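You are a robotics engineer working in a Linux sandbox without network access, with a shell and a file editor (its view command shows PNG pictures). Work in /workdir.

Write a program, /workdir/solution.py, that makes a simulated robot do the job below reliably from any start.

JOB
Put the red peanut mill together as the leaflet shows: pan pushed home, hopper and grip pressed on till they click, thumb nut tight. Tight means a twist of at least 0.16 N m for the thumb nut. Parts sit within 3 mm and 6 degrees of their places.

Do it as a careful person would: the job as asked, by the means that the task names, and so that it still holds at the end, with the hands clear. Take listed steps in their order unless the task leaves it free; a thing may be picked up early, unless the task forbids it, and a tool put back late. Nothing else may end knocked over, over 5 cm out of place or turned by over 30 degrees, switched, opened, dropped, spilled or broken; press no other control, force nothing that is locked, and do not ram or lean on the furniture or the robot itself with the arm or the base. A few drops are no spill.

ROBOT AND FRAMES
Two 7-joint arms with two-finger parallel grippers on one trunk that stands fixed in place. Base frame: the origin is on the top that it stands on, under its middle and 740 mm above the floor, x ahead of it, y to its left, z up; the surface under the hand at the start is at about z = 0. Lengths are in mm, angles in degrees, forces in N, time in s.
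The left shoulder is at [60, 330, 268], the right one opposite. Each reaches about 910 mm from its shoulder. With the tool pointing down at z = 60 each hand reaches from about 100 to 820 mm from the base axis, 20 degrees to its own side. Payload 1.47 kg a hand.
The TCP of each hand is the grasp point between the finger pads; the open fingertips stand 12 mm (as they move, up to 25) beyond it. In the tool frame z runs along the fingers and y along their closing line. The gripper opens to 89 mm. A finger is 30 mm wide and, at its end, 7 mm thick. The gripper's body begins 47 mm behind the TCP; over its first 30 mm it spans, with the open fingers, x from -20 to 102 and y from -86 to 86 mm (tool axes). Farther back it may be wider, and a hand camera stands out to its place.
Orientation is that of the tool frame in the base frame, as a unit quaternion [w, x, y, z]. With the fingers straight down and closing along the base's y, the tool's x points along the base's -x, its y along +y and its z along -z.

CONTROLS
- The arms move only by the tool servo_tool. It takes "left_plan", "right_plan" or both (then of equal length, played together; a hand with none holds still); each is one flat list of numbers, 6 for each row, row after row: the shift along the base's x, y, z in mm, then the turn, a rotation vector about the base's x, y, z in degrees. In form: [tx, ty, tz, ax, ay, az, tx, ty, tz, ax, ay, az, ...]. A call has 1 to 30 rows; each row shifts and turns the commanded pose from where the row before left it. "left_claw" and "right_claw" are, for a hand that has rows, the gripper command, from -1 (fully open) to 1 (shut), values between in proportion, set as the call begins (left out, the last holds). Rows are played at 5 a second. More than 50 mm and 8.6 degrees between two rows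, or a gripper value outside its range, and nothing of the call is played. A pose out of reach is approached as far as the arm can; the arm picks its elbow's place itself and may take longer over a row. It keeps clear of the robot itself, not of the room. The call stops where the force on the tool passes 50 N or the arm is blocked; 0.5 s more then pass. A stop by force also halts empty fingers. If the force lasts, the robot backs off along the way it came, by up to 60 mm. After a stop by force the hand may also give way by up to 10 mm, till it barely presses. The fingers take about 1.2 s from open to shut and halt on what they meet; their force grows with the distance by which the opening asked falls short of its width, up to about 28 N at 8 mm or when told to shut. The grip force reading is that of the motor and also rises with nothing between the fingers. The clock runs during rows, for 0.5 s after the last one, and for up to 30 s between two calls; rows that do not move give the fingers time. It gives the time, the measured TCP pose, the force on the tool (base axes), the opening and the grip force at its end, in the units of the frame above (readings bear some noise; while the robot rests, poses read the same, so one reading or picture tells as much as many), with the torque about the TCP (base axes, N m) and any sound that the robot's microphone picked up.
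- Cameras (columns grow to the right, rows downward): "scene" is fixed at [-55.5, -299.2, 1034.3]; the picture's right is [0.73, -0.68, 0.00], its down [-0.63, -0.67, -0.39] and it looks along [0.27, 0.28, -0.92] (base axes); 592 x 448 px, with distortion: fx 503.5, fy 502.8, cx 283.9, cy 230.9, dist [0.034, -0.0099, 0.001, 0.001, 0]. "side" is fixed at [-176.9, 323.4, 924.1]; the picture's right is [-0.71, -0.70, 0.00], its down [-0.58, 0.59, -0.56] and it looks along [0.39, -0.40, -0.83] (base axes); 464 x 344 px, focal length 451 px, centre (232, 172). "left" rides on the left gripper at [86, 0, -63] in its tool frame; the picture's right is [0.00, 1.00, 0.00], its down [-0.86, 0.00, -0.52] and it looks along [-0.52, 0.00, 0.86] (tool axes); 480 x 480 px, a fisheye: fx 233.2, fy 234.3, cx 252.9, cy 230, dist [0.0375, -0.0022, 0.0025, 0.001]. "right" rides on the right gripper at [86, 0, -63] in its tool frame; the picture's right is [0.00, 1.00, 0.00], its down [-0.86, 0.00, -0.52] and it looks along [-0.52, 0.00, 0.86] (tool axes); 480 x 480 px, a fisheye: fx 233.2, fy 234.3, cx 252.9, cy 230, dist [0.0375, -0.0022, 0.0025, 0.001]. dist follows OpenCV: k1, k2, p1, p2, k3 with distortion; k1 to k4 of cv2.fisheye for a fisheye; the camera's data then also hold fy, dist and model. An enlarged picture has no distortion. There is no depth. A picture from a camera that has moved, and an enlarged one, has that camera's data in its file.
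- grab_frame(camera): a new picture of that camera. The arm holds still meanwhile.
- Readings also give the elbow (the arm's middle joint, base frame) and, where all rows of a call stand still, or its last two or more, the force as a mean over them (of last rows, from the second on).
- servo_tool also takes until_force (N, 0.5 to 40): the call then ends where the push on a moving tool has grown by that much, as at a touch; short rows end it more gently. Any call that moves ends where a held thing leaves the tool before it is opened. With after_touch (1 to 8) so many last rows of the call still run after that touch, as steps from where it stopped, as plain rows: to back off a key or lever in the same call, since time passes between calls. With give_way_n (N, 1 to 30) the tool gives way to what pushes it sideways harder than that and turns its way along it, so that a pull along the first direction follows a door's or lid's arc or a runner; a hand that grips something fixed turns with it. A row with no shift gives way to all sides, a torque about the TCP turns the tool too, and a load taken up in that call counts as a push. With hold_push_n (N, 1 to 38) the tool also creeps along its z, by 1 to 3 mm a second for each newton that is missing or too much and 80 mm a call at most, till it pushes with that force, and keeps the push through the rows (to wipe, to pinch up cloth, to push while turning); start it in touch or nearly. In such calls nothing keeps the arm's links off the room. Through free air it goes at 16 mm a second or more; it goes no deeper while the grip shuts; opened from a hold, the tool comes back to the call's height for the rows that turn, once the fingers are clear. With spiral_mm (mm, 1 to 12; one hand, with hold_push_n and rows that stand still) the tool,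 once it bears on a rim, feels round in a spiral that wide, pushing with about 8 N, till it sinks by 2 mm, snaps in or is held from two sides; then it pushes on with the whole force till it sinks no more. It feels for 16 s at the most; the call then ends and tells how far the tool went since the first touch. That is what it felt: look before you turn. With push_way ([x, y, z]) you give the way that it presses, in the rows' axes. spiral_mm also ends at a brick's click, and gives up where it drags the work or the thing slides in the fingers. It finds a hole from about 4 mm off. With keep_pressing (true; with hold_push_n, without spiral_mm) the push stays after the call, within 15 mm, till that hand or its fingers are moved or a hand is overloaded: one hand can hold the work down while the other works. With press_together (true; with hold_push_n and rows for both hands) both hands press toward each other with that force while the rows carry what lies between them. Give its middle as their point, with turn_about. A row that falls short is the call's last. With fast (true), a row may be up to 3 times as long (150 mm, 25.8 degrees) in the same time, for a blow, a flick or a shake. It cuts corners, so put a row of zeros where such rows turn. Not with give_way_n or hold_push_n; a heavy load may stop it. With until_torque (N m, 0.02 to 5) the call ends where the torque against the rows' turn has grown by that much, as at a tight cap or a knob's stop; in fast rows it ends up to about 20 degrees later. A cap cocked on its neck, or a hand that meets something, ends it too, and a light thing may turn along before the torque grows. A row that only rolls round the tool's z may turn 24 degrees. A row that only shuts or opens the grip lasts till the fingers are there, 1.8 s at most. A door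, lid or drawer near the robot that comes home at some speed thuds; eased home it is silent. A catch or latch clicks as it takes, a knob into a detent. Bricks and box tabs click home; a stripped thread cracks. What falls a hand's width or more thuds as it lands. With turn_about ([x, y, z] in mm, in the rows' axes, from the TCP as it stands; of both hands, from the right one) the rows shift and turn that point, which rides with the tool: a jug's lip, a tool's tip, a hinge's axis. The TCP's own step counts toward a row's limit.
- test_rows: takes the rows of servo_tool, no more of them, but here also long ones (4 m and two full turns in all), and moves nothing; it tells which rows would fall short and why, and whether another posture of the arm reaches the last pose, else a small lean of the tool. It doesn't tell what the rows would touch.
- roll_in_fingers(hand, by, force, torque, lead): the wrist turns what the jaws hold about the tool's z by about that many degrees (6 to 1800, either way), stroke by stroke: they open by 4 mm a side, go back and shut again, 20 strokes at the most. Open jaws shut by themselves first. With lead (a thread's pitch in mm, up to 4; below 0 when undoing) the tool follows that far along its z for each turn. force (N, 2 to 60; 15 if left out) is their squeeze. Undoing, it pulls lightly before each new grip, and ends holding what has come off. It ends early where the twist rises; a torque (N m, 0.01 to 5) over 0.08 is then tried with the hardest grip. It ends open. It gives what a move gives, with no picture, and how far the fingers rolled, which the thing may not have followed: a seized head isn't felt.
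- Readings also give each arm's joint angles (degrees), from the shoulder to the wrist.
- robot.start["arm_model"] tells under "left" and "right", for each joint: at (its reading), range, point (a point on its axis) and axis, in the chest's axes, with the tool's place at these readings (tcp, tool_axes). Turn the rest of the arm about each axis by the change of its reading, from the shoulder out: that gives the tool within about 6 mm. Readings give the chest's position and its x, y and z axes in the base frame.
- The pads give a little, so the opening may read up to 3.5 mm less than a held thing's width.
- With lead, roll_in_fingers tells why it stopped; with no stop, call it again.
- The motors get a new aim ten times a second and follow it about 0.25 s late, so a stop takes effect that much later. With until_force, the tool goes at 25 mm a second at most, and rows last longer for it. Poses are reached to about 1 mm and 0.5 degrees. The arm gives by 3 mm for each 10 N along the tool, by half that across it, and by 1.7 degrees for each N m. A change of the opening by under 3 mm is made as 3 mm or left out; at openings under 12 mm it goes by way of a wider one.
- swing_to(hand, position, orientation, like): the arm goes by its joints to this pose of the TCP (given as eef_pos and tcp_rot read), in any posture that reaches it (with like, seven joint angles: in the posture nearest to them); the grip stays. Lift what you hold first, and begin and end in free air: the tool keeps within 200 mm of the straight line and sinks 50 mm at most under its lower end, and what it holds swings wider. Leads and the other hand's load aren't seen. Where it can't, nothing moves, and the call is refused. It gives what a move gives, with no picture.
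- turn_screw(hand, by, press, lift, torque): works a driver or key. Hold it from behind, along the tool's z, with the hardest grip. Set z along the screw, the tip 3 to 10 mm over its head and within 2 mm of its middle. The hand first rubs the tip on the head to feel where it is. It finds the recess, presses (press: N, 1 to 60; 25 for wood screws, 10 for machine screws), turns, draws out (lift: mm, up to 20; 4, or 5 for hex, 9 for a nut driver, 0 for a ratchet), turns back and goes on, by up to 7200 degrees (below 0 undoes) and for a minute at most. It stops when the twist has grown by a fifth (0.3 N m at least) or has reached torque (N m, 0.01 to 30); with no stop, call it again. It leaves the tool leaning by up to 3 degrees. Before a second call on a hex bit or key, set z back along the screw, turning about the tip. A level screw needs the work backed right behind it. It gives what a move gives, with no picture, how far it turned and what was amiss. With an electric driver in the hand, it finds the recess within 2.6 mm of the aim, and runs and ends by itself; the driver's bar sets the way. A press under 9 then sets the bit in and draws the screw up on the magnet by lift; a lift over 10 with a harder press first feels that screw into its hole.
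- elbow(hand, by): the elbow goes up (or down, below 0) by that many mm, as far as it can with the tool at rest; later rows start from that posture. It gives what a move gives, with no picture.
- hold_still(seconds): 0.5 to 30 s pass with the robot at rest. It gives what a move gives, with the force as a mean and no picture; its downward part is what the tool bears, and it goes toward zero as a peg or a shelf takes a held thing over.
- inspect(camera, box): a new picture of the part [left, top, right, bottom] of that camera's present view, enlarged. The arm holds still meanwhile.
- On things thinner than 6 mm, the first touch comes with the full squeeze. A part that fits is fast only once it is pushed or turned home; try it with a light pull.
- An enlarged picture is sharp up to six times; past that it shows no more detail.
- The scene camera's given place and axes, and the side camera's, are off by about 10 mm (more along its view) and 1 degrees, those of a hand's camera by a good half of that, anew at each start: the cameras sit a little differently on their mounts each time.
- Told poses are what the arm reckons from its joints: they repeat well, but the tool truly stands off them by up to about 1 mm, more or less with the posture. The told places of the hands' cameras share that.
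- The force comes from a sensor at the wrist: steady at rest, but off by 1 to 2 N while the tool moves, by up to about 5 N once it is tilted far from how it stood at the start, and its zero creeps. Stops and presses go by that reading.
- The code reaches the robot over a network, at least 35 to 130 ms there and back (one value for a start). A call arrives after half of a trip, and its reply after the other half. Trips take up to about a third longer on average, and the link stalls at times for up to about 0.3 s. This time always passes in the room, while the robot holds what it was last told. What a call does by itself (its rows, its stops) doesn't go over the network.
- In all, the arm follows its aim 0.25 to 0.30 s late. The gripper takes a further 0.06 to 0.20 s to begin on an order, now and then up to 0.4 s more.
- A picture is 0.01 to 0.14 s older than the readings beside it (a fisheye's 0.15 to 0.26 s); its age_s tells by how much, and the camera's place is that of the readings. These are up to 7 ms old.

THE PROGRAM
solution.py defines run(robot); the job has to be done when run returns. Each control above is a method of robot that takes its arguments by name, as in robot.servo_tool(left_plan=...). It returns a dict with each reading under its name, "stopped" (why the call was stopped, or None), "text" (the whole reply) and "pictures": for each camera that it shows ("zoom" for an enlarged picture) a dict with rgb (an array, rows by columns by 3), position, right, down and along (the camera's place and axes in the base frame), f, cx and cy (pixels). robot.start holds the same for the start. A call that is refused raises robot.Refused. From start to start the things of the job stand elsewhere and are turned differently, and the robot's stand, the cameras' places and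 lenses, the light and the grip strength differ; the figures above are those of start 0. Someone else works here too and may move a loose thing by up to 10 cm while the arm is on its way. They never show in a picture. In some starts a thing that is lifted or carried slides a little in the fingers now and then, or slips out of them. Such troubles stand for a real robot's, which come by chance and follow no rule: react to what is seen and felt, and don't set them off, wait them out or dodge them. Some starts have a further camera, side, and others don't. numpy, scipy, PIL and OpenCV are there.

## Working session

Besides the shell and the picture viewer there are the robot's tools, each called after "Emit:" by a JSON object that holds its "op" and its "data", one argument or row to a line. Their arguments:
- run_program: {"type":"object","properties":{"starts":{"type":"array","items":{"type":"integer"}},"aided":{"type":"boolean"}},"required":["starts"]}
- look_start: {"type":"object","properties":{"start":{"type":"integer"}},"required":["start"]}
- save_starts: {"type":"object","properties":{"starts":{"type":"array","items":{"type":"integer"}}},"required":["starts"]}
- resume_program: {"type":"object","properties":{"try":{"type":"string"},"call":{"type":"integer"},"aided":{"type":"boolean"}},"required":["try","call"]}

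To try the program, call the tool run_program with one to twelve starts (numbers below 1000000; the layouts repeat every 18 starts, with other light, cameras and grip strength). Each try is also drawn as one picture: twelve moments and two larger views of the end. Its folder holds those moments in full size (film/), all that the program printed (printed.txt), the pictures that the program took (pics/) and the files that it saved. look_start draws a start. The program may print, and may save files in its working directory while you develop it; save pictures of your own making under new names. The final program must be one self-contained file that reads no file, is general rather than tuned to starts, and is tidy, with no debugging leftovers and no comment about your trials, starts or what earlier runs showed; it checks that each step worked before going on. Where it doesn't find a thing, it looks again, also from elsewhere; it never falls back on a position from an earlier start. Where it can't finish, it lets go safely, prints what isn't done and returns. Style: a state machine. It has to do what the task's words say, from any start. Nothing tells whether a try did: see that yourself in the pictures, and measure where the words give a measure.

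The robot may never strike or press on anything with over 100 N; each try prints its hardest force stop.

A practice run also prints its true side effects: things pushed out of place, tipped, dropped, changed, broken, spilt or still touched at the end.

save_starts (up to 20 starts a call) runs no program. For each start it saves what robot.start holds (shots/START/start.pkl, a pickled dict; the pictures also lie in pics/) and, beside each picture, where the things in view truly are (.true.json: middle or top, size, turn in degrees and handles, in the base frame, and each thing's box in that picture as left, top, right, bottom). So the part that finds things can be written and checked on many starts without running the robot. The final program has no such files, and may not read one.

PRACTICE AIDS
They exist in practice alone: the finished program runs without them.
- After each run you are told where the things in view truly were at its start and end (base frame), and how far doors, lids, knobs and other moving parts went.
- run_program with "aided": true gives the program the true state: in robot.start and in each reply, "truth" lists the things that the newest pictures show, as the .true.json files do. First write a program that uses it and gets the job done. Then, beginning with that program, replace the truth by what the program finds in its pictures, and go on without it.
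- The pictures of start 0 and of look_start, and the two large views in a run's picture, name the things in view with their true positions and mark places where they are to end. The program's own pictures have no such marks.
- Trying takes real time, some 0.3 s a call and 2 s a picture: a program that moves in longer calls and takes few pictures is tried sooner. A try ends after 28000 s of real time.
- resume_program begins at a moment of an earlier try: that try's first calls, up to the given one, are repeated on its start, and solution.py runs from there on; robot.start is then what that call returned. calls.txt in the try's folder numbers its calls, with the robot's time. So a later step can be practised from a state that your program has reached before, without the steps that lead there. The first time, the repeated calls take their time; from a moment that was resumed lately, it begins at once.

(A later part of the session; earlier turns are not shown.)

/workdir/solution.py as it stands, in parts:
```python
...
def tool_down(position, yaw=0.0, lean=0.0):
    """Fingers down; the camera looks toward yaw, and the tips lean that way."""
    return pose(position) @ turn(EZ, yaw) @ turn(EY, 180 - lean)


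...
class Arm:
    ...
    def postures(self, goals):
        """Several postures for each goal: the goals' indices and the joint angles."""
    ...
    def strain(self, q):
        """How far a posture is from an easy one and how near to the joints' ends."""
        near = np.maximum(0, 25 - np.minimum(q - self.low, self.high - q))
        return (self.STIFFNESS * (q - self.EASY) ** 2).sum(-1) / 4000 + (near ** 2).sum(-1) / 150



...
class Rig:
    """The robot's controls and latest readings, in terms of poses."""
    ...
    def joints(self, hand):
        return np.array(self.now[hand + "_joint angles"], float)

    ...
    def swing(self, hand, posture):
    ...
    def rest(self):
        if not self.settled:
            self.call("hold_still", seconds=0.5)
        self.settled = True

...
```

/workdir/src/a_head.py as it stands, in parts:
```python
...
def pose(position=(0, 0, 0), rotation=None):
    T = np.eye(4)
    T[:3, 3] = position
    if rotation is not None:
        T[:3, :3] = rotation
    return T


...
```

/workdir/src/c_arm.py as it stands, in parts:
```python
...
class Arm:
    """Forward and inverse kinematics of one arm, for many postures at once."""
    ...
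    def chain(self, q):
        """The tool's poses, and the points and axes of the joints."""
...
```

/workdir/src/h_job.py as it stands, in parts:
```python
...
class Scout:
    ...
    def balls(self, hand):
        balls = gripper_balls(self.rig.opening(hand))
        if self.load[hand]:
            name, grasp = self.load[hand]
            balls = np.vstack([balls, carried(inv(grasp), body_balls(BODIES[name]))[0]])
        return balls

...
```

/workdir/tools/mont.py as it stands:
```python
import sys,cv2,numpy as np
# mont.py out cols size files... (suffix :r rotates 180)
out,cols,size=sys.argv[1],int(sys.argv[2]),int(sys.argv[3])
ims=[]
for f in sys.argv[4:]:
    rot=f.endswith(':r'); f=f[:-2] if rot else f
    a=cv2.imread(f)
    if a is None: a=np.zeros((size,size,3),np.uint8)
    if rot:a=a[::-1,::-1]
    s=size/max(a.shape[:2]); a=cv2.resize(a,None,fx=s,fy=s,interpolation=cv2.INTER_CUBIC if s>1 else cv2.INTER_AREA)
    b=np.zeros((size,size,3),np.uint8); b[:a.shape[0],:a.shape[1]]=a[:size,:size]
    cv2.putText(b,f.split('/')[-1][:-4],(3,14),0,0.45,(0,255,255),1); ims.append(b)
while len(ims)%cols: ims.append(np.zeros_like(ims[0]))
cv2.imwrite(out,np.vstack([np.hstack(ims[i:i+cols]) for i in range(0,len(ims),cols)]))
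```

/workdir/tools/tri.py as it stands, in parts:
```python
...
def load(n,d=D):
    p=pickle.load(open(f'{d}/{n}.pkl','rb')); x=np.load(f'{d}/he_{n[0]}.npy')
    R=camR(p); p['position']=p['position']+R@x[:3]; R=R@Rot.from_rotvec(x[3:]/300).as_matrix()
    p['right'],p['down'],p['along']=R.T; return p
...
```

Emit:
{"op": "run_program", "data": {
  "starts": [9,10,11,12,13,15,16,17]
}}

```text
start 9: the program ran to its end; ended at 76 s after 53 calls; force stops 0; side effects: none; picture: runs/019_start9/film.png
truly, at the start (base frame, mm): peanut mill middle [338.0, 59.0, 90.0], turned -5.0 degrees; catch pan middle [155.0, 188.0, 24.0], turned 49.0 degrees; ring burr middle [214.0, 59.0, 20.0], turned -94.0 degrees; auger middle [285.0, -336.0, 15.0], turned 171.0 degrees; hopper cover middle [402.0, 339.0, 17.0], turned -155.0 degrees; crank middle [274.0, 215.0, 21.0], turned 110.0 degrees; hopper middle [359.0, 219.0, 36.0], turned -78.0 degrees; thumb nut middle [252.0, 431.0, 8.0], turned 37.0 degrees; crank grip middle [279.0, -150.0, 22.0], turned 156.0 degrees; mill leaflet middle [600.0, 64.0, 133.0], turned -91.0 degrees; mill board middle [310.0, 48.0, 12.0], turned -94.0 degrees
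truly, at the end (base frame, mm): peanut mill middle [338.0, 59.0, 90.0], turned -5.0 degrees; catch pan middle [155.0, 188.0, 24.0], turned 49.0 degrees; ring burr middle [214.0, 59.0, 20.0], turned -94.0 degrees; auger middle [285.0, -336.0, 15.0], turned 171.0 degrees; hopper cover middle [402.0, 339.0, 17.0], turned -155.0 degrees; crank middle [274.0, 215.0, 21.0], turned 110.0 degrees; hopper middle [359.0, 219.0, 36.0], turned -78.0 degrees; thumb nut middle [252.0, 431.0, 8.0], turned 37.0 degrees; crank grip middle [279.0, -150.0, 22.0], turned 156.0 degrees
   POSTURE OFF 11 [ 22. -21.  -8. 123. -16.  85. 118.] [18.9, -20.7, -4.7, 122.6, -14.7, 84.4, 117.2]
sweep 8 23.246671438217163
mill [0.44, 0.45, 0.58, 0.58, 0.59, 0.59]
[334.89  68.4    8.  ] -5.436632232315921 29.89371347427368
left calibrated [0.53, 0.5, 0.55, 0.55] 0.36 [339.08  78.83   7.97]
   POSTURE OFF 50 [ 64. -11.  -6. 116.  -3.  69.  19.] [60.1, -10.9, -3.1, 116.2, -2.6, 68.6, 18.0]
right calibrated [0.58, 0.59, 0.59, 0.61] 0.3 [338.91  78.64   8.  ]
[337.1   58.72   8.  ] -5.200397930609664 61.480592489242554
board [0.63, 0.49, 0.48] 0.52
leaflet [0.4, 0.39, 0.39] 0.13
board [311.94  46.99   0.  ] -93.51336890457598 leaflet [ 17.51 -40.87   0.  ] 0.22472794613056365 63.34548783302307

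start 10: the program ran to its end; ended at 77 s after 55 calls; force stops 0; side effects: none; picture: runs/019_start10/film.png
truly, at the start (base frame, mm): peanut mill middle [243.0, 15.0, 90.0], turned -92.0 degrees; catch pan middle [301.0, 130.0, 26.0], turned 92.0 degrees; ring burr middle [375.0, -305.0, 19.0], turned 145.0 degrees; auger middle [180.0, -355.0, 15.0], turned 171.0 degrees; hopper cover middle [361.0, 328.0, 15.0], turned -46.0 degrees; crank middle [244.0, -139.0, 21.0], turned 155.0 degrees; hopper middle [290.0, 237.0, 36.0], turned 80.0 degrees; thumb nut middle [394.0, 155.0, 16.0], turned 35.0 degrees; crank grip middle [388.0, -143.0, 22.0], turned -99.0 degrees; mill leaflet middle [560.0, -25.0, 133.0], turned -90.0 degrees; mill board middle [292.0, 13.0, 12.0], turned -92.0 degrees
truly, at the end (base frame, mm): peanut mill middle [243.0, 15.0, 90.0], turned -92.0 degrees; catch pan middle [301.0, 130.0, 26.0], turned 92.0 degrees; ring burr middle [375.0, -305.0, 19.0], turned 145.0 degrees; auger middle [180.0, -355.0, 15.0], turned 171.0 degrees; hopper cover middle [361.0, 328.0, 15.0], turned -46.0 degrees; crank middle [244.0, -139.0, 21.0], turned 155.0 degrees; hopper middle [290.0, 237.0, 36.0], turned 80.0 degrees; thumb nut middle [394.0, 155.0, 16.0], turned 35.0 degrees; crank grip middle [388.0, -143.0, 22.0], turned -99.0 degrees
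sweep 8 26.6569082736969
mill [0.56, 0.24, 0.5, 0.5, 0.45, 0.45]
[242.55  13.5    8.  ] -92.43644420515021 35.01965546607971
left calibrated [0.65, 0.6, 0.62, 0.55] 0.39 [262.23  14.18   8.03]
right calibrated [0.58, 0.51, 0.51, 0.53] 0.4 [262.23  13.84   7.96]
[242.24  14.46   7.96] -91.77379866008538 72.25130867958069
board [0.67, 0.53, 0.52] 0.55
leaflet [0.37, 0.35, 0.35] 0.12
board [292.58  12.03  -0.  ] -92.15725755340529 leaflet [365.09  96.35   0.  ] -1.2910774796821427 74.34369993209839

start 11: the program crashed; ended at 87 s after 58 calls; force stops 0; side effects: none; picture: runs/019_start11/film.png
truly, at the start (base frame, mm): peanut mill middle [233.0, -43.0, 90.0], turned 152.0 degrees; catch pan middle [392.0, 188.0, 26.0], turned 127.0 degrees; ring burr middle [257.0, -340.0, 19.0], turned -174.0 degrees; auger middle [262.0, -173.0, 54.0], turned 101.0 degrees; hopper cover middle [188.0, 240.0, 17.0], turned 0.0 degrees; crank middle [123.0, -187.0, 19.0], turned 2.0 degrees; hopper middle [283.0, 271.0, 36.0], turned -27.0 degrees; thumb nut middle [235.0, 171.0, 16.0], turned 102.0 degrees; crank grip middle [433.0, -262.0, 19.0], turned 16.0 degrees; mill leaflet middle [560.0, -25.0, 133.0], turned -90.0 degrees; mill board middle [285.0, -25.0, 12.0], turned -90.0 degrees
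truly, at the end (base frame, mm): peanut mill middle [233.0, -43.0, 90.0], turned 152.0 degrees; catch pan middle [392.0, 188.0, 26.0], turned 127.0 degrees; ring burr middle [257.0, -340.0, 19.0], turned -174.0 degrees; auger middle [262.0, -173.0, 54.0], turned 101.0 degrees; hopper cover middle [188.0, 240.0, 17.0], turned 0.0 degrees; crank middle [123.0, -187.0, 19.0], turned 2.0 degrees; hopper middle [283.0, 271.0, 36.0], turned -27.0 degrees; thumb nut middle [235.0, 171.0, 16.0], turned 102.0 degrees; crank grip middle [433.0, -262.0, 19.0], turned 16.0 degrees; mill leaflet middle [560.0, -25.0, 133.0], turned -90.0 degrees
sweep 8 27.149410247802734
mill [0.58, 0.58, 0.51, 0.51, 0.56, 0.55, 0.51, 0.51]
[234.4  -45.26   8.  ] 151.55514092632754 36.09457969665527
   POSTURE OFF 42 [ 69.   1.  -7.  52.   2. 121. -16.] [65.8, 0.8, -3.1, 51.9, 2.4, 121.1, -15.9]
   POSTURE OFF 43 [ 70. -24.  -5. 128.  -0.  70. -15.] [66.5, -23.9, -2.6, 127.9, 0.8, 69.6, -16.4]
left calibrated [0.55, 0.56, 0.53, 0.55] 0.33 [224.2  -60.82   7.97]
   > 58 swing_to ['the right wrist leant on something, up to 39 N', 'hardest press of base, trunk or arm so far: 38 N', 'stops so far: 1', 'stopped (right hand): the arm was blocked; the commanded pose is now the measured one']
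   POSTURE OFF 58 [ 43. -10. -12. 118.  18.  89.  49.] [39.4, -5.2, -9.7, 86.8, 20.9, 112.8, 54.6]
Traceback (most recent call last):
  File "solution.py", line 1162, in run
    for h in HANDS: sc.calibrate(h)
                    ~~~~~~~~~~~~^^^
  File "solution.py", line 1099, in calibrate
    if self.aim(hand, point, [270, 320], [slant], lambda eyes: -8 * unit((eyes - point)[:, :2]) @ wanted):
       ~~~~~~~~^^^^^^^^^^^^^^^^^^^^^^^^^^^^^^^^^^^^^^^^^^^^^^^^^^^^^^^^^^^^^^^^^^^^^^^^^^^^^^^^^^^^^^^^^^
  File "solution.py", line 1073, in aim
    return any(self.travel(hand, postures[i]) for i in np.argsort(costs)[:5] if np.isfinite(costs[i]))
  File "solution.py", line 1073, in <genexpr>
    return any(self.travel(hand, postures[i]) for i in np.argsort(costs)[:5] if np.isfinite(costs[i]))
               ~~~~~~~~~~~^^^^^^^^^^^^^^^^^^^
  File "solution.py", line 1048, in travel
    self.rig.swing(hand, stop)
    ~~~~~~~~~~~~~~^^^^^^^^^^^^
  File "solution.py", line 704, in swing
    raise Trouble(f"the {hand} arm was held up: {reply['stopped']}")
<run_path>.Trouble: the right arm was held up: stopped (right hand): the arm was blocked; the commanded pose is now the measured one

start 12: the program ran to its end; ended at 81 s after 54 calls; force stops 0; side effects: none; picture: runs/019_start12/film.png
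truly, at the start (base frame, mm): peanut mill middle [226.0, -114.0, 90.0], turned -87.0 degrees; catch pan middle [117.0, 114.0, 25.0], turned 12.0 degrees; ring burr middle [340.0, -435.0, 17.0], turned -144.0 degrees; auger middle [157.0, -497.0, 15.0], turned 2.0 degrees; hopper cover middle [368.0, 175.0, 17.0], turned -72.0 degrees; crank middle [375.0, -217.0, 26.0], turned -165.0 degrees; hopper middle [255.0, 105.0, 36.0], turned -20.0 degrees; thumb nut middle [401.0, 44.0, 16.0], turned 106.0 degrees; crank grip middle [474.0, -324.0, 14.0], turned -158.0 degrees; mill leaflet middle [555.0, -90.0, 133.0], turned -87.0 degrees; mill board middle [276.0, -111.0, 12.0], turned -87.0 degrees
truly, at the end (base frame, mm): peanut mill middle [226.0, -114.0, 90.0], turned -87.0 degrees; catch pan middle [117.0, 114.0, 25.0], turned 12.0 degrees; ring burr middle [340.0, -435.0, 17.0], turned -144.0 degrees; auger middle [157.0, -497.0, 15.0], turned 2.0 degrees; hopper cover middle [368.0, 175.0, 17.0], turned -72.0 degrees; crank middle [375.0, -217.0, 26.0], turned -165.0 degrees; hopper middle [255.0, 105.0, 36.0], turned -20.0 degrees; thumb nut middle [401.0, 44.0, 16.0], turned 106.0 degrees; crank grip middle [474.0, -324.0, 14.0], turned -158.0 degrees
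sweep 8 28.08231472969055
mill [0.24, 0.09, 0.13, 0.19, 0.59, 0.59, 0.09, 0.18, 0.18]
[ 218.31 -115.51    8.  ] -87.29635538654978 38.80198621749878
   POSTURE OFF 33 [ 69.  -9.  -3. 125.   1.  61. -31.] [63.2, -9.2, 2.2, 124.9, 1.8, 60.8, -31.8]
   POSTURE OFF 37 [ 72. -11.  -6. 116.   3.  69. -34.] [67.5, -10.7, -1.5, 115.9, 3.5, 69.7, -35.1]
left calibrated [0.62, 0.55, 0.59, 0.54] 0.48 [ 246.19 -112.8     8.01]
right calibrated [0.64, 0.58, 0.59, 0.55] 0.57 [ 245.24 -111.78    8.01]
[ 225.28 -112.93    8.01] -86.70242892486657 76.94741320610046
board [0.68, 0.52, 0.5] 0.56
leaflet [0.3, 0.3, 0.3] 0.39
board [ 277.57 -110.69    0.  ] -86.75649945619772 leaflet [ 558.25 -123.11    0.  ] 2.6882742277063847 79.15891981124878

start 13: the program ran to its end; ended at 81 s after 55 calls; force stops 0; side effects: none; picture: runs/019_start13/film.png
truly, at the start (base frame, mm): peanut mill middle [279.0, 30.0, 90.0], turned -94.0 degrees; catch pan middle [264.0, 158.0, 26.0], turned 117.0 degrees; ring burr middle [448.0, -114.0, 20.0], turned 178.0 degrees; auger middle [377.0, -130.0, 54.0], turned -97.0 degrees; hopper cover middle [424.0, 173.0, 17.0], turned 172.0 degrees; crank middle [268.0, -248.0, 21.0], turned -25.0 degrees; hopper middle [362.0, 328.0, 36.0], turned -70.0 degrees; thumb nut middle [262.0, 338.0, 16.0], turned -4.0 degrees; crank grip middle [441.0, -248.0, 22.0], turned 25.0 degrees; mill leaflet middle [608.0, -2.0, 133.0], turned -91.0 degrees; mill board middle [329.0, 27.0, 12.0], turned -94.0 degrees
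truly, at the end (base frame, mm): peanut mill middle [279.0, 30.0, 90.0], turned -94.0 degrees; catch pan middle [264.0, 158.0, 26.0], turned 117.0 degrees; ring burr middle [448.0, -114.0, 20.0], turned 178.0 degrees; auger middle [377.0, -130.0, 54.0], turned -97.0 degrees; hopper cover middle [424.0, 173.0, 17.0], turned 172.0 degrees; crank middle [268.0, -248.0, 21.0], turned -25.0 degrees; hopper middle [362.0, 328.0, 36.0], turned -70.0 degrees; thumb nut middle [262.0, 338.0, 16.0], turned -4.0 degrees; crank grip middle [441.0, -248.0, 22.0], turned 25.0 degrees
sweep 8 24.162813663482666
mill [0.58, 0.58, 0.46, 0.46, 0.56, 0.56, 0.53, 0.53]
[282.45  25.4    8.  ] -94.29402396571034 31.448394775390625
left calibrated [0.64, 0.61, 0.6, 0.53] 0.44 [298.81  29.08   7.95]
   POSTURE OFF 52 [ 63. -22.  -7. 126.   0.  70. -24.] [58.8, -21.3, -3.4, 125.7, 1.5, 70.0, -25.0]
right calibrated [0.64, 0.61, 0.58, 0.58] 0.4 [298.55  29.32   8.02]
[278.59  30.63   8.02] -93.73593476113507 65.67208433151245
board [0.67, 0.51, 0.49] 0.5
leaflet [0.38, 0.38, 0.37] 0.12
board [328.5   26.72  -0.  ] -93.9695270732374 leaflet [ 15.78 -82.6    0.  ] 0.847987346859424 67.48622274398804

start 15: the program ran to its end; ended at 78 s after 55 calls; force stops 0; side effects: none; picture: runs/019_start15/film.png
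truly, at the start (base frame, mm): peanut mill middle [299.0, 84.0, 90.0], turned -90.0 degrees; catch pan middle [373.0, 362.0, 26.0], turned 43.0 degrees; ring burr middle [271.0, -201.0, 20.0], turned 17.0 degrees; auger middle [115.0, -99.0, 46.0], turned -110.0 degrees; hopper cover middle [408.0, 224.0, 17.0], turned 177.0 degrees; crank middle [336.0, -76.0, 25.0], turned -29.0 degrees; hopper middle [260.0, 353.0, 36.0], turned -161.0 degrees; thumb nut middle [498.0, 320.0, 12.0], turned -83.0 degrees; crank grip middle [458.0, -261.0, 14.0], turned -67.0 degrees; mill leaflet middle [606.0, 76.0, 133.0], turned -89.0 degrees; mill board middle [349.0, 83.0, 12.0], turned -90.0 degrees
truly, at the end (base frame, mm): peanut mill middle [299.0, 84.0, 90.0], turned -90.0 degrees; catch pan middle [373.0, 362.0, 26.0], turned 43.0 degrees; ring burr middle [271.0, -201.0, 20.0], turned 17.0 degrees; auger middle [115.0, -99.0, 46.0], turned -110.0 degrees; hopper cover middle [408.0, 224.0, 17.0], turned 177.0 degrees; crank middle [336.0, -76.0, 25.0], turned -29.0 degrees; hopper middle [260.0, 353.0, 36.0], turned -161.0 degrees; thumb nut middle [498.0, 320.0, 12.0], turned -83.0 degrees; crank grip middle [458.0, -261.0, 14.0], turned -67.0 degrees
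sweep 8 23.66830849647522
mill [0.51, 0.51, 0.16, 0.12]
[305.74  89.34   8.  ] -90.77200017099581 31.102259874343872
left calibrated [0.6, 0.54, 0.58, 0.56] 0.36 [318.61  83.51   7.96]
   POSTURE OFF 52 [ 64. -11.  -7. 116.   1.  69. -23.] [61.2, -10.9, -4.1, 116.2, 1.8, 68.6, -23.7]
right calibrated [0.57, 0.56, 0.54, 0.55] 0.38 [317.84  83.27   8.01]
[297.84  83.47   8.01] -90.56842069969032 63.264909982681274
board [0.68, 0.53, 0.52] 0.53
leaflet [0.39, 0.38, 0.37] 0.09
board [348.65  83.5   -0.  ] -90.58806151788703 leaflet [ 14.41 -93.91   0.  ] -0.2804475601072229 65.24820923805237

start 16: the program ran to its end; ended at 75 s after 55 calls; force stops 0; side effects: none; picture: runs/019_start16/film.png
truly, at the start (base frame, mm): peanut mill middle [313.0, 29.0, 90.0], turned -175.0 degrees; catch pan middle [283.0, 168.0, 26.0], turned -92.0 degrees; ring burr middle [196.0, -105.0, 20.0], turned -77.0 degrees; auger middle [126.0, -224.0, 15.0], turned 106.0 degrees; hopper cover middle [138.0, 197.0, 9.0], turned -114.0 degrees; crank middle [422.0, -160.0, 25.0], turned -145.0 degrees; hopper middle [322.0, 266.0, 36.0], turned -98.0 degrees; thumb nut middle [438.0, 327.0, 16.0], turned -141.0 degrees; crank grip middle [403.0, -316.0, 14.0], turned -129.0 degrees; mill leaflet middle [610.0, 25.0, 133.0], turned -90.0 degrees; mill board middle [335.0, 31.0, 12.0], turned -92.0 degrees
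truly, at the end (base frame, mm): peanut mill middle [313.0, 29.0, 90.0], turned -175.0 degrees; catch pan middle [283.0, 168.0, 26.0], turned -92.0 degrees; ring burr middle [196.0, -105.0, 20.0], turned -77.0 degrees; auger middle [126.0, -224.0, 15.0], turned 106.0 degrees; hopper cover middle [138.0, 197.0, 9.0], turned -114.0 degrees; crank middle [422.0, -160.0, 25.0], turned -145.0 degrees; hopper middle [322.0, 266.0, 36.0], turned -98.0 degrees; thumb nut middle [438.0, 327.0, 16.0], turned -141.0 degrees; crank grip middle [403.0, -316.0, 14.0], turned -129.0 degrees
sweep 8 23.906352043151855
mill [0.53, 0.53, 0.46, 0.46, 0.49, 0.49]
[307.2   23.83   8.  ] -175.31118498577916 28.91730284690857
left calibrated [0.56, 0.54, 0.53, 0.63] 0.28 [315.17   8.73   7.98]
right calibrated [0.48, 0.57, 0.53, 0.54] 0.56 [315.     8.92   7.97]
[313.26  28.85   7.97] -175.0152368970842 62.41262102127075
board [0.61, 0.45, 0.44] 0.5
leaflet [0.36, 0.36, 0.36] 0.09
board [336.    31.32   0.  ] -92.34115902571826 leaflet [18.6 88.1  0. ] -0.15883845146354486 64.44286036491394

start 17: the program ran to its end; ended at 81 s after 55 calls; force stops 0; side effects: none; picture: runs/019_start17/film.png
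truly, at the start (base frame, mm): peanut mill middle [348.0, -47.0, 90.0], turned 43.0 degrees; catch pan middle [305.0, 119.0, 26.0], turned -11.0 degrees; ring burr middle [214.0, -254.0, 20.0], turned -1.0 degrees; auger middle [443.0, -234.0, 54.0], turned 13.0 degrees; hopper cover middle [333.0, 291.0, 14.0], turned 38.0 degrees; crank middle [442.0, 172.0, 21.0], turned -163.0 degrees; hopper middle [210.0, 169.0, 36.0], turned -85.0 degrees; thumb nut middle [213.0, 15.0, 16.0], turned -51.0 degrees; crank grip middle [331.0, -235.0, 22.0], turned -14.0 degrees; mill leaflet middle [618.0, -73.0, 133.0], turned -90.0 degrees; mill board middle [341.0, -31.0, 12.0], turned -87.0 degrees
truly, at the end (base frame, mm): peanut mill middle [348.0, -47.0, 90.0], turned 43.0 degrees; catch pan middle [305.0, 119.0, 26.0], turned -11.0 degrees; ring burr middle [214.0, -254.0, 20.0], turned -1.0 degrees; auger middle [443.0, -234.0, 54.0], turned 13.0 degrees; hopper cover middle [333.0, 291.0, 14.0], turned 38.0 degrees; crank middle [442.0, 172.0, 21.0], turned -163.0 degrees; hopper middle [210.0, 169.0, 36.0], turned -85.0 degrees; thumb nut middle [213.0, 15.0, 16.0], turned -51.0 degrees; crank grip middle [331.0, -235.0, 22.0], turned -14.0 degrees
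sweep 8 26.796897172927856
mill [0.58, 0.58, 0.51, 0.51, 0.47, 0.47, 0.15]
[344.9  -54.58   8.  ] 43.10381503850639 36.990906953811646
   POSTURE OFF 37 [ 57.  -9.  -9. 114.   4.  71. -53.] [52.2, -9.0, -4.0, 113.9, 4.7, 71.1, -53.0]
left calibrated [0.58, 0.61, 0.52, 0.55] 0.39 [334.25 -32.25   7.99]
right calibrated [0.54, 0.57, 0.56, 0.54] 0.25 [334.26 -31.71   8.04]
[347.76 -46.46   8.04] 42.47436996167092 75.70639204978943
board [0.66, 0.51, 0.47] 0.5
leaflet [0.41, 0.4, 0.39] 0.11
board [341.49 -31.13  -0.  ] -87.37527230987018 leaflet [20.23 19.33  0.  ] 0.0049992791836560415 78.08863615989685
```

```bash
cd /workdir && tail -22 runs/019_start11/calls.txt | cut -c1-330; ls runs/019_start11/film
```

```text
37 52.2 s swing_to
38 53.2 s hold_still
39 53.3 s inspect
40 55.5 s swing_to
41 57.3 s swing_to
42 59.5 s swing_to
43 61.8 s swing_to
44 62.8 s hold_still
45 62.9 s inspect
46 65.1 s swing_to
47 67.9 s swing_to
48 70.7 s swing_to
49 71.7 s hold_still
50 71.8 s inspect
51 74.7 s swing_to
52 77.4 s swing_to
53 78.4 s hold_still
54 78.5 s inspect
55 80.8 s swing_to
56 83.1 s swing_to
57 85.8 s swing_to
58 87.0 s swing_to
00_0s.png
01_5s.png
02_17s.png
03_24s.png
04_35s.png
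05_41s.png
06_53s.png
07_60s.png
08_65s.png
09_71s.png
10_83s.png
11_87s.png
```

View /workdir/runs/019_start11/film.png

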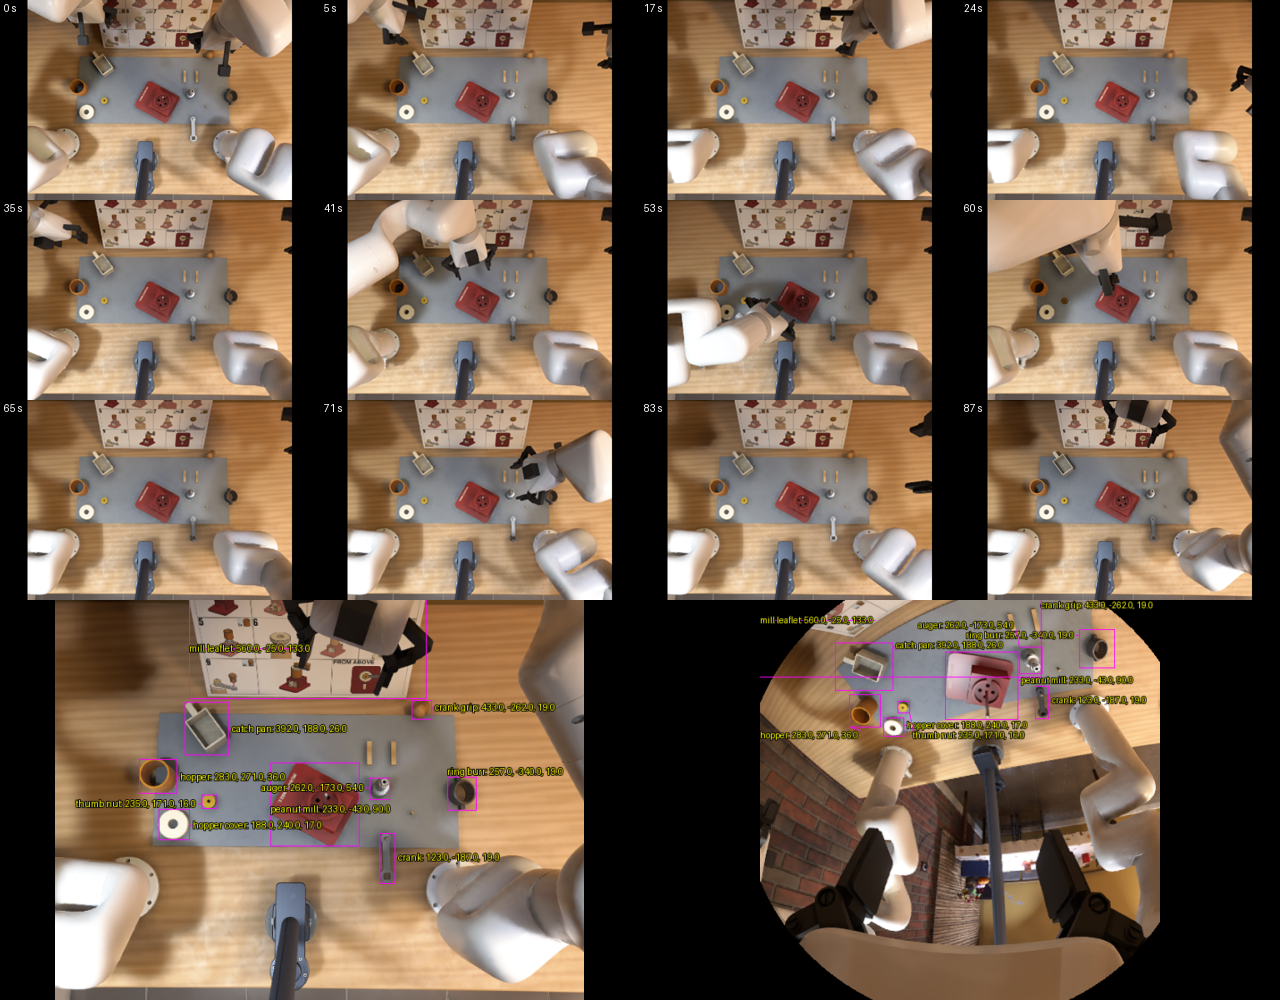

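```bash
cd /workdir && cat > /tmp/a.py <<'E'
exec(open('/workdir/tools/dev.py').read())
st=pickle.load(open('shots/11/start.pkl','rb'))
chest = pose(st["chest position"], np.array(st["chest axes"]).T)
arm=Arm(st['arm_model']['right'],chest)
for q in ([39.4, -5.2, -9.7, 86.8, 20.9, 112.8, 54.6],[ 43,-10,-12,118,18,89,49]):
    T,b=arm.balls(np.array(q)); print(T[0]); print(b[0]); print(arm.chain(np.array(q))[1])
print(st.keys())
print(open('shots/11/pics/000_scene.true.json').read()[-600:])
E
python3 /tmp/a.py; python3 tools/mont.py view/a.png 2 640 shots/11/pics/000_scene.png shots/11/pics/000_left.png shots/11/pics/000_right.png runs/019_start11/film/11_87s.png; ls shots/11/pics; cat runs/019_start11/calls.txt | head -5
```

```text
[[  0.86  -0.33  -0.39 331.41]
 [ -0.29  -0.94   0.17 -72.8 ]
 [ -0.43  -0.03  -0.9  450.95]
 [  0.     0.     0.     1.  ]]
[[  60.1  -330.1   268.     80.  ]
 [  52.94 -335.99  370.14   72.  ]
 [  45.77 -341.89  472.29   68.  ]
 [  84.98 -321.08  564.47   85.  ]
 [ 120.97 -302.01  648.82   62.  ]
 [ 189.79 -262.89  660.4    54.  ]
 [ 254.3  -226.23  671.26   52.  ]
 [ 314.52 -192.    681.39   52.  ]
 [ 370.44 -160.22  690.8    58.  ]
 [ 427.99 -114.2   672.05   48.  ]
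 [ 404.31 -104.05  617.87   46.  ]]
[[[  60.1  -330.1   268.  ]
  [  60.1  -330.1   268.  ]
  [  39.63 -346.94  559.84]
  [  84.98 -321.08  564.47]
  [ 370.44 -160.22  690.8 ]
  [ 370.44 -160.22  690.8 ]
  [ 390.5   -98.13  586.26]]]
[[  0.84  -0.35  -0.42 324.78]
 [ -0.32  -0.94   0.15 -82.15]
 [ -0.44   0.01  -0.9  288.13]
 [  0.     0.     0.     1.  ]]
[[  60.1  -330.1   268.     80.  ]
 [  47.09 -342.24  369.01   72.  ]
 [  34.09 -354.38  470.02   68.  ]
 [  67.28 -338.29  565.45   85.  ]
 [ 131.76 -301.69  622.69   62.  ]
 [ 196.31 -261.58  597.7    54.  ]
 [ 256.82 -223.97  574.27   52.  ]
 [ 313.3  -188.87  552.4    52.  ]
 [ 365.74 -156.28  532.09   58.  ]
 [ 426.82 -118.1   507.72   48.  ]
 [ 401.8  -109.29  453.91   46.  ]]
[[[  60.1  -330.1   268.  ]
  [  60.1  -330.1   268.  ]
  [  22.94 -364.78  556.6 ]
  [  67.28 -338.29  565.45]
  [ 365.74 -156.28  532.09]
  [ 365.74 -156.28  532.09]
  [ 387.21 -104.15  422.51]]]
dict_keys(['stopped', 'text', 'time', 'left_eef_pos', 'left_tcp_rot', 'left_force', 'left_wrist_torque', 'left_width', 'left_grasp_force', 'left_joint angles', 'left_elbow', 'right_eef_pos', 'right_tcp_rot', 'right_force', 'right_wrist_torque', 'right_width', 'right_grasp_force', 'right_joint angles', 'right_elbow', 'chest position', 'chest axes', 'pictures', 'arm_model'])
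27.0, 15.0], "yaw": 102.0, "tilt": 0, "foot_top_z": [8.0, 23.0], "box": [164, 218, 181, 233]}, {"name": "crank grip", "centre": [433.0, -262.0, 19.0], "size": [29.0, 29.0, 38.0], "yaw": 16.0, "tilt": 65, "foot_top_z": [-8.0, 45.0], "box": [399, 112, 421, 133]}, {"name": "mill leaflet", "centre": [560.0, -25.0, 133.0], "size": [420.0, 193.0, 265.0], "yaw": -90.0, "tilt": 0, "foot_top_z": [0.0, 265.0], "box": [160, -3, 415, 110]}, {"name": "mill board", "centre": [285.0, -25.0, 12.0], "size": [620.0, 280.0, 24.0], "yaw": -90.0, "tilt": 0, "foot_top_z": [0.0, 24.0], "box": [108, 126, 452, 278]}]}
000_left.json
000_left.png
000_left.true.json
000_right.json
000_right.png
000_right.true.json
000_scene.json
000_scene.png
000_scene.true.json
000_side.json
000_side.png
000_side.true.json
1 1.8 s swing_to
2 3.8 s swing_to
3 5.2 s swing_to
4 6.2 s hold_still
5 6.3 s inspect
```

View /workdir/view/a.png

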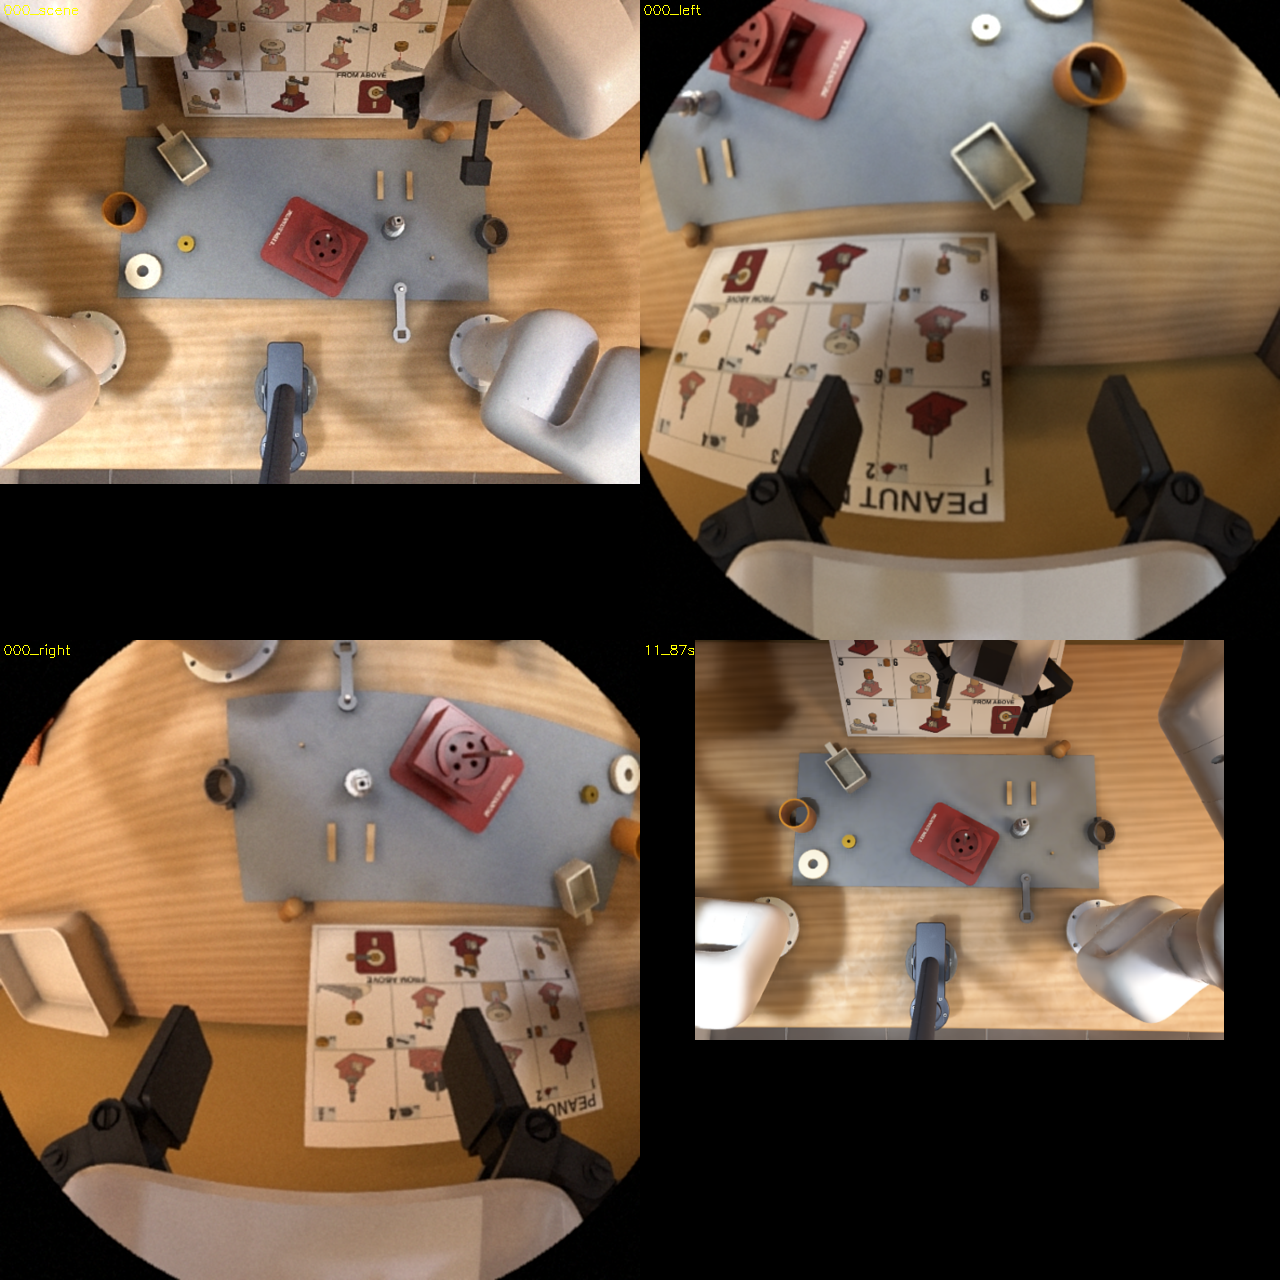

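```bash
cd /workdir && cat > tools/h_lookup.py <<'E'
def run(robot):
    rig=Rig(robot)
    for h,y in (('left',300),('right',-300)):
        for lean in (100,):
            T=tool_down((380,y*0.8,400),0,lean)
            i,q=rig.arms[h].postures(T[None])
            if not len(q): print('none',h); continue
            k=(rig.arms[h].strain(q)+abs(q-rig.joints(h)).sum(1)/2000).argmin()
            print(h,q[k].round(), rig.arms[h].balls(q[k])[1][0][:,2].max())
            rig.swing(h,q[k]); rig.rest()
            robot.grab_frame(camera=h)
E
cat src/*.py tools/h_lookup.py > solution.py; cat shots/11/pics/000_scene.json; cat shots/11/pics/000_side.json; python3 tools/mont.py view/a.png 4 400 shots/{0,1,2,3,4,5,6,7,8,9,10,11,12,13,14,15,16,17}/pics/000_left.png
```

```text
{"position": [66.1, -29.6, 1023.7], "right": [0.0038, -1.0, 0.0], "down": [-0.9893, -0.0038, -0.1461], "along": [0.1461, 0.0006, -0.9893], "f": 566.8, "cx": 283.9, "cy": 230.9, "fy": 566.0, "dist": [0.034, -0.0099, 0.001, 0.001, 0], "model": "radial", "age_s": 0.098}{"position": [191.8, 627.9, 713.4], "right": [-0.986, -0.1665, 0.0], "down": [-0.1209, 0.7158, -0.6878], "along": [0.1145, -0.6782, -0.7259], "f": 472.6, "cx": 232.0, "cy": 172.0, "age_s": 0.111}
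```

View /workdir/view/a.png

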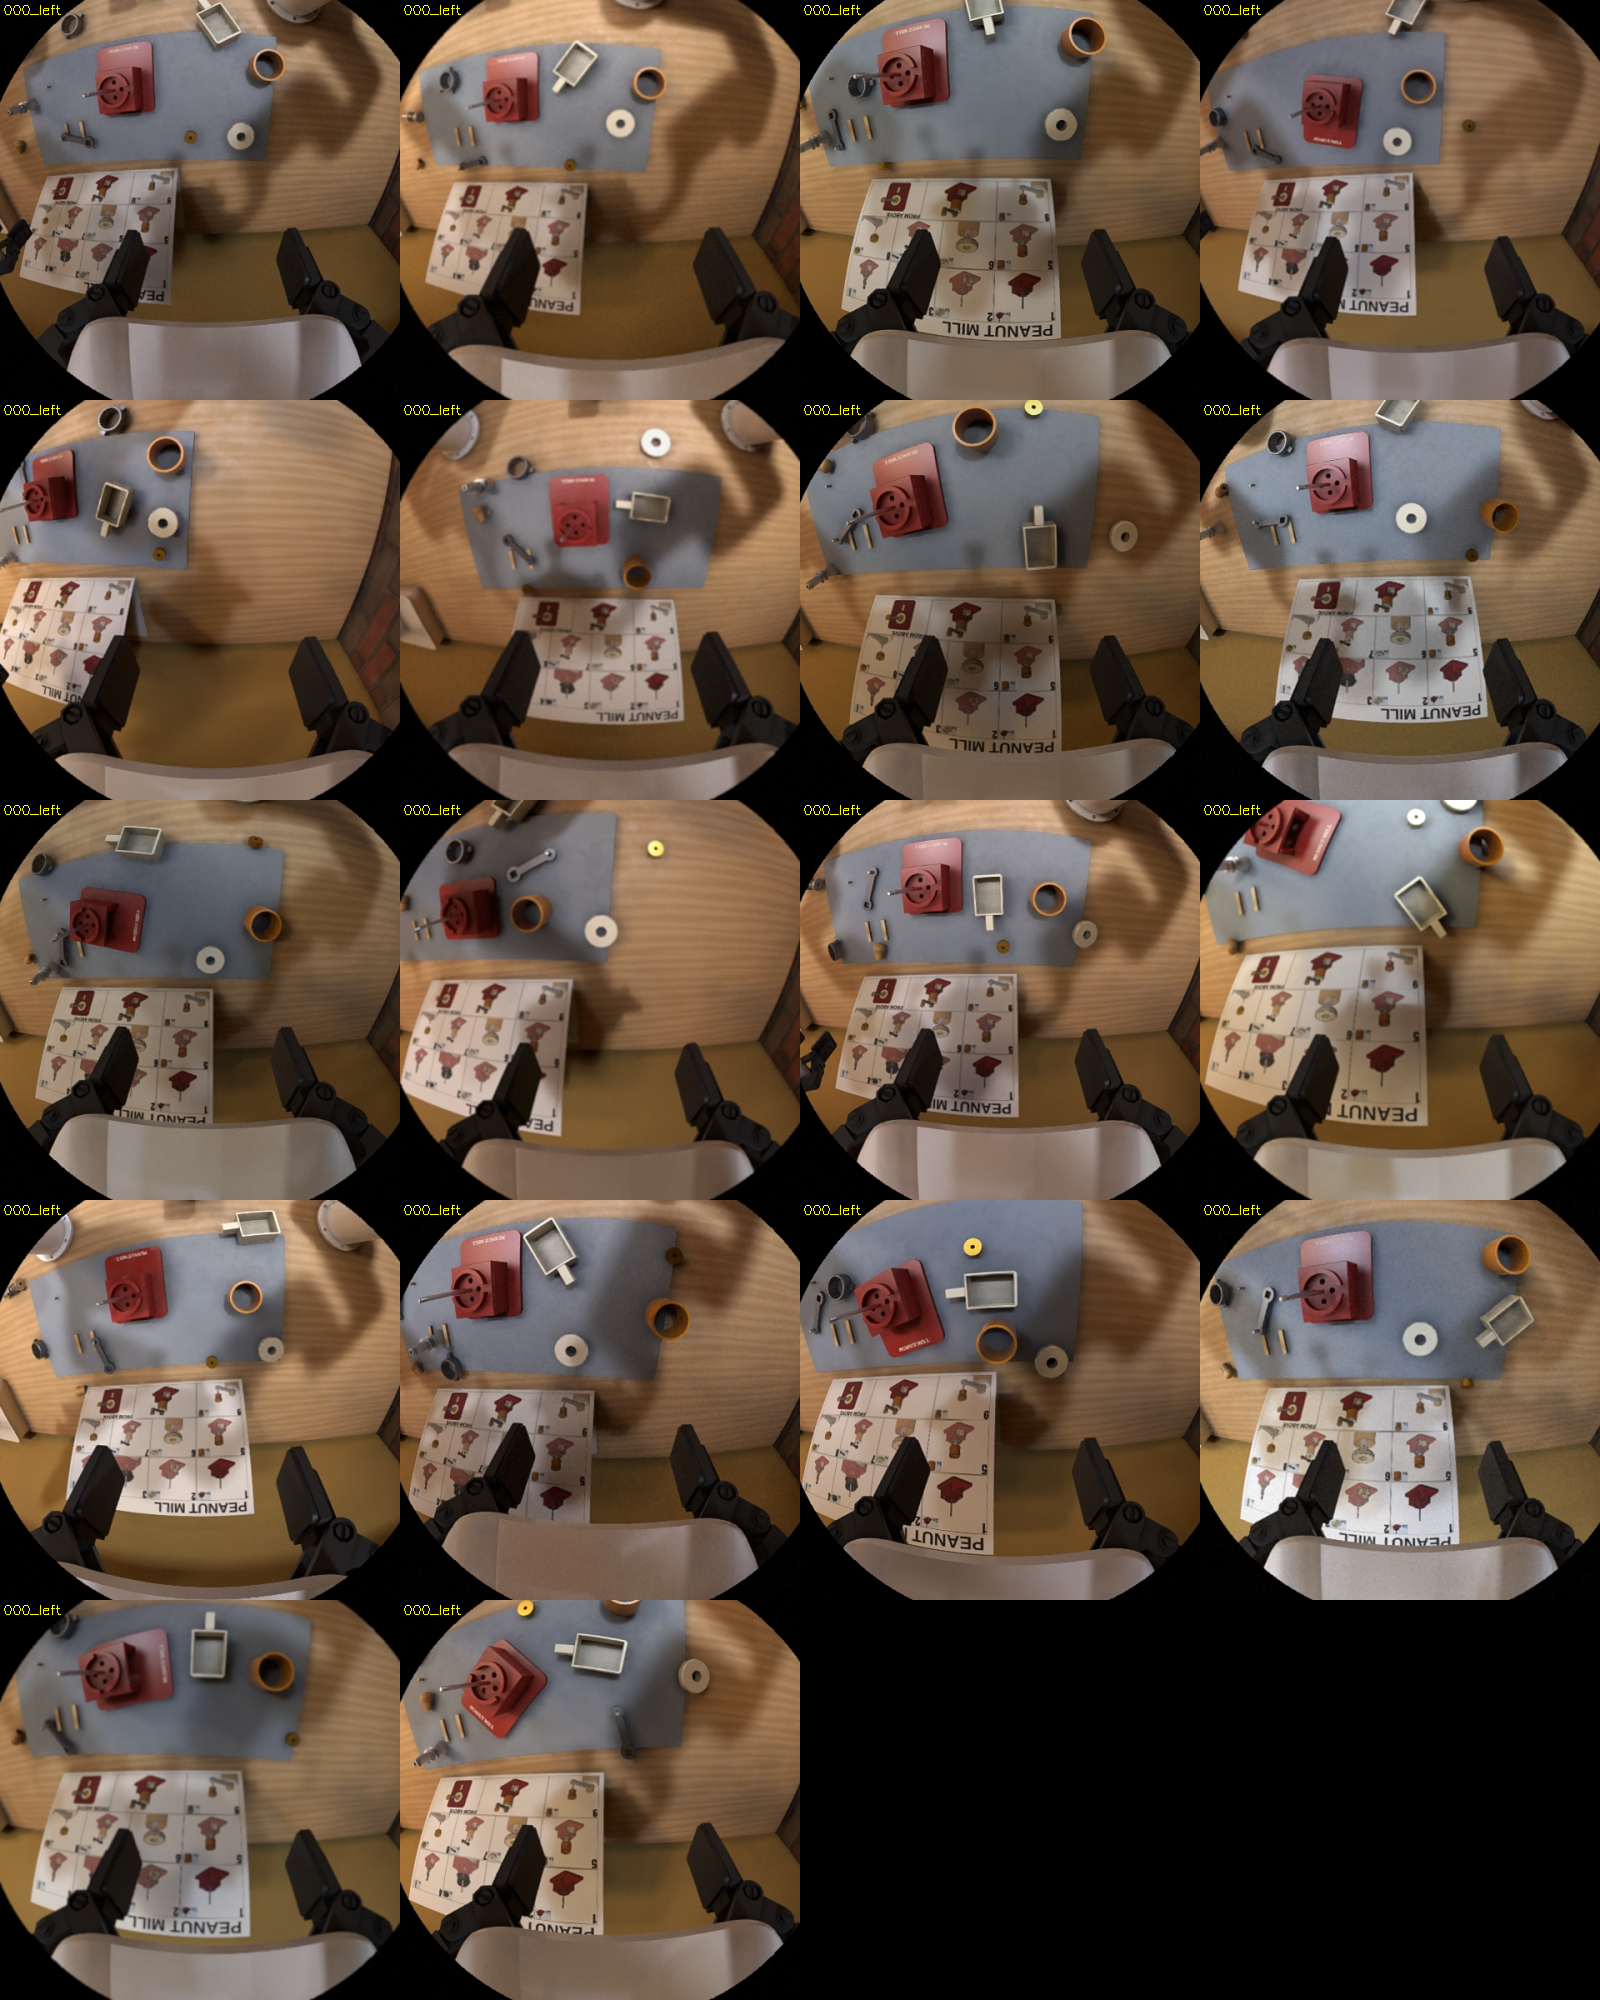

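Emit:
{"op": "run_program", "data": {
  "starts": [11]
}}

```text
start 11: the program ran to its end; ended at 9 s after 6 calls; force stops 0; side effects: none; picture: runs/020_start11/film.png
truly, at the start (base frame, mm): peanut mill middle [233.0, -43.0, 90.0], turned 152.0 degrees; catch pan middle [392.0, 188.0, 26.0], turned 127.0 degrees; ring burr middle [257.0, -340.0, 19.0], turned -174.0 degrees; auger middle [262.0, -173.0, 54.0], turned 101.0 degrees; hopper cover middle [188.0, 240.0, 17.0], turned 0.0 degrees; crank middle [123.0, -187.0, 19.0], turned 2.0 degrees; hopper middle [283.0, 271.0, 36.0], turned -27.0 degrees; thumb nut middle [235.0, 171.0, 16.0], turned 102.0 degrees; crank grip middle [433.0, -262.0, 19.0], turned 16.0 degrees; mill leaflet middle [560.0, -25.0, 133.0], turned -90.0 degrees; mill board middle [285.0, -25.0, 12.0], turned -90.0 degrees
truly, at the end (base frame, mm): peanut mill middle [233.0, -43.0, 90.0], turned 152.0 degrees; catch pan middle [392.0, 188.0, 26.0], turned 127.0 degrees; ring burr middle [257.0, -340.0, 19.0], turned -174.0 degrees; auger middle [262.0, -173.0, 54.0], turned 101.0 degrees; hopper cover middle [188.0, 240.0, 17.0], turned 0.0 degrees; crank middle [123.0, -187.0, 19.0], turned 2.0 degrees; hopper middle [283.0, 271.0, 36.0], turned -27.0 degrees; thumb nut middle [235.0, 171.0, 16.0], turned 102.0 degrees; crank grip middle [433.0, -262.0, 19.0], turned 16.0 degrees; mill leaflet middle [560.0, -25.0, 133.0], turned -90.0 degrees
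left [-17. -90.  56. 166. 170.   6.  68.] 385.1236712065472
right [-17. -90.  56. 166. 170.   6.  68.] 384.8756665942562
```

```bash
cd /workdir && ls runs/020_start11/pics; python3 tools/mont.py view/a.png 2 720 runs/020_start11/pics/003_left.png runs/020_start11/pics/006_right.png; cat runs/020_start11/pics/003_left.json; echo;  cat runs/020_start11/pics/006_right.json
```

```text
000_left.json
000_left.png
000_right.json
000_right.png
000_scene.json
000_scene.png
000_side.json
000_side.png
003_left.json
003_left.png
007_right.json
007_right.png
{"position": [332.5, 238.9, 304.5], "right": [-0.0003, 1.0, -0.0037], "down": [-0.6551, 0.0025, 0.7556], "along": [0.7556, 0.0026, 0.6551], "f": 233.2, "cx": 252.9, "cy": 230.0, "fy": 234.3, "dist": [0.0375, -0.0022, 0.0025, 0.001], "model": "fisheye", "age_s": 0.236}[ WARN:0@0.016] global loadsave.cpp:275 findDecoder imread_('runs/020_start11/pics/006_right.png'): can't open/read file: check file path/integrity
cat: runs/020_start11/pics/006_right.json: No such file or directory
```

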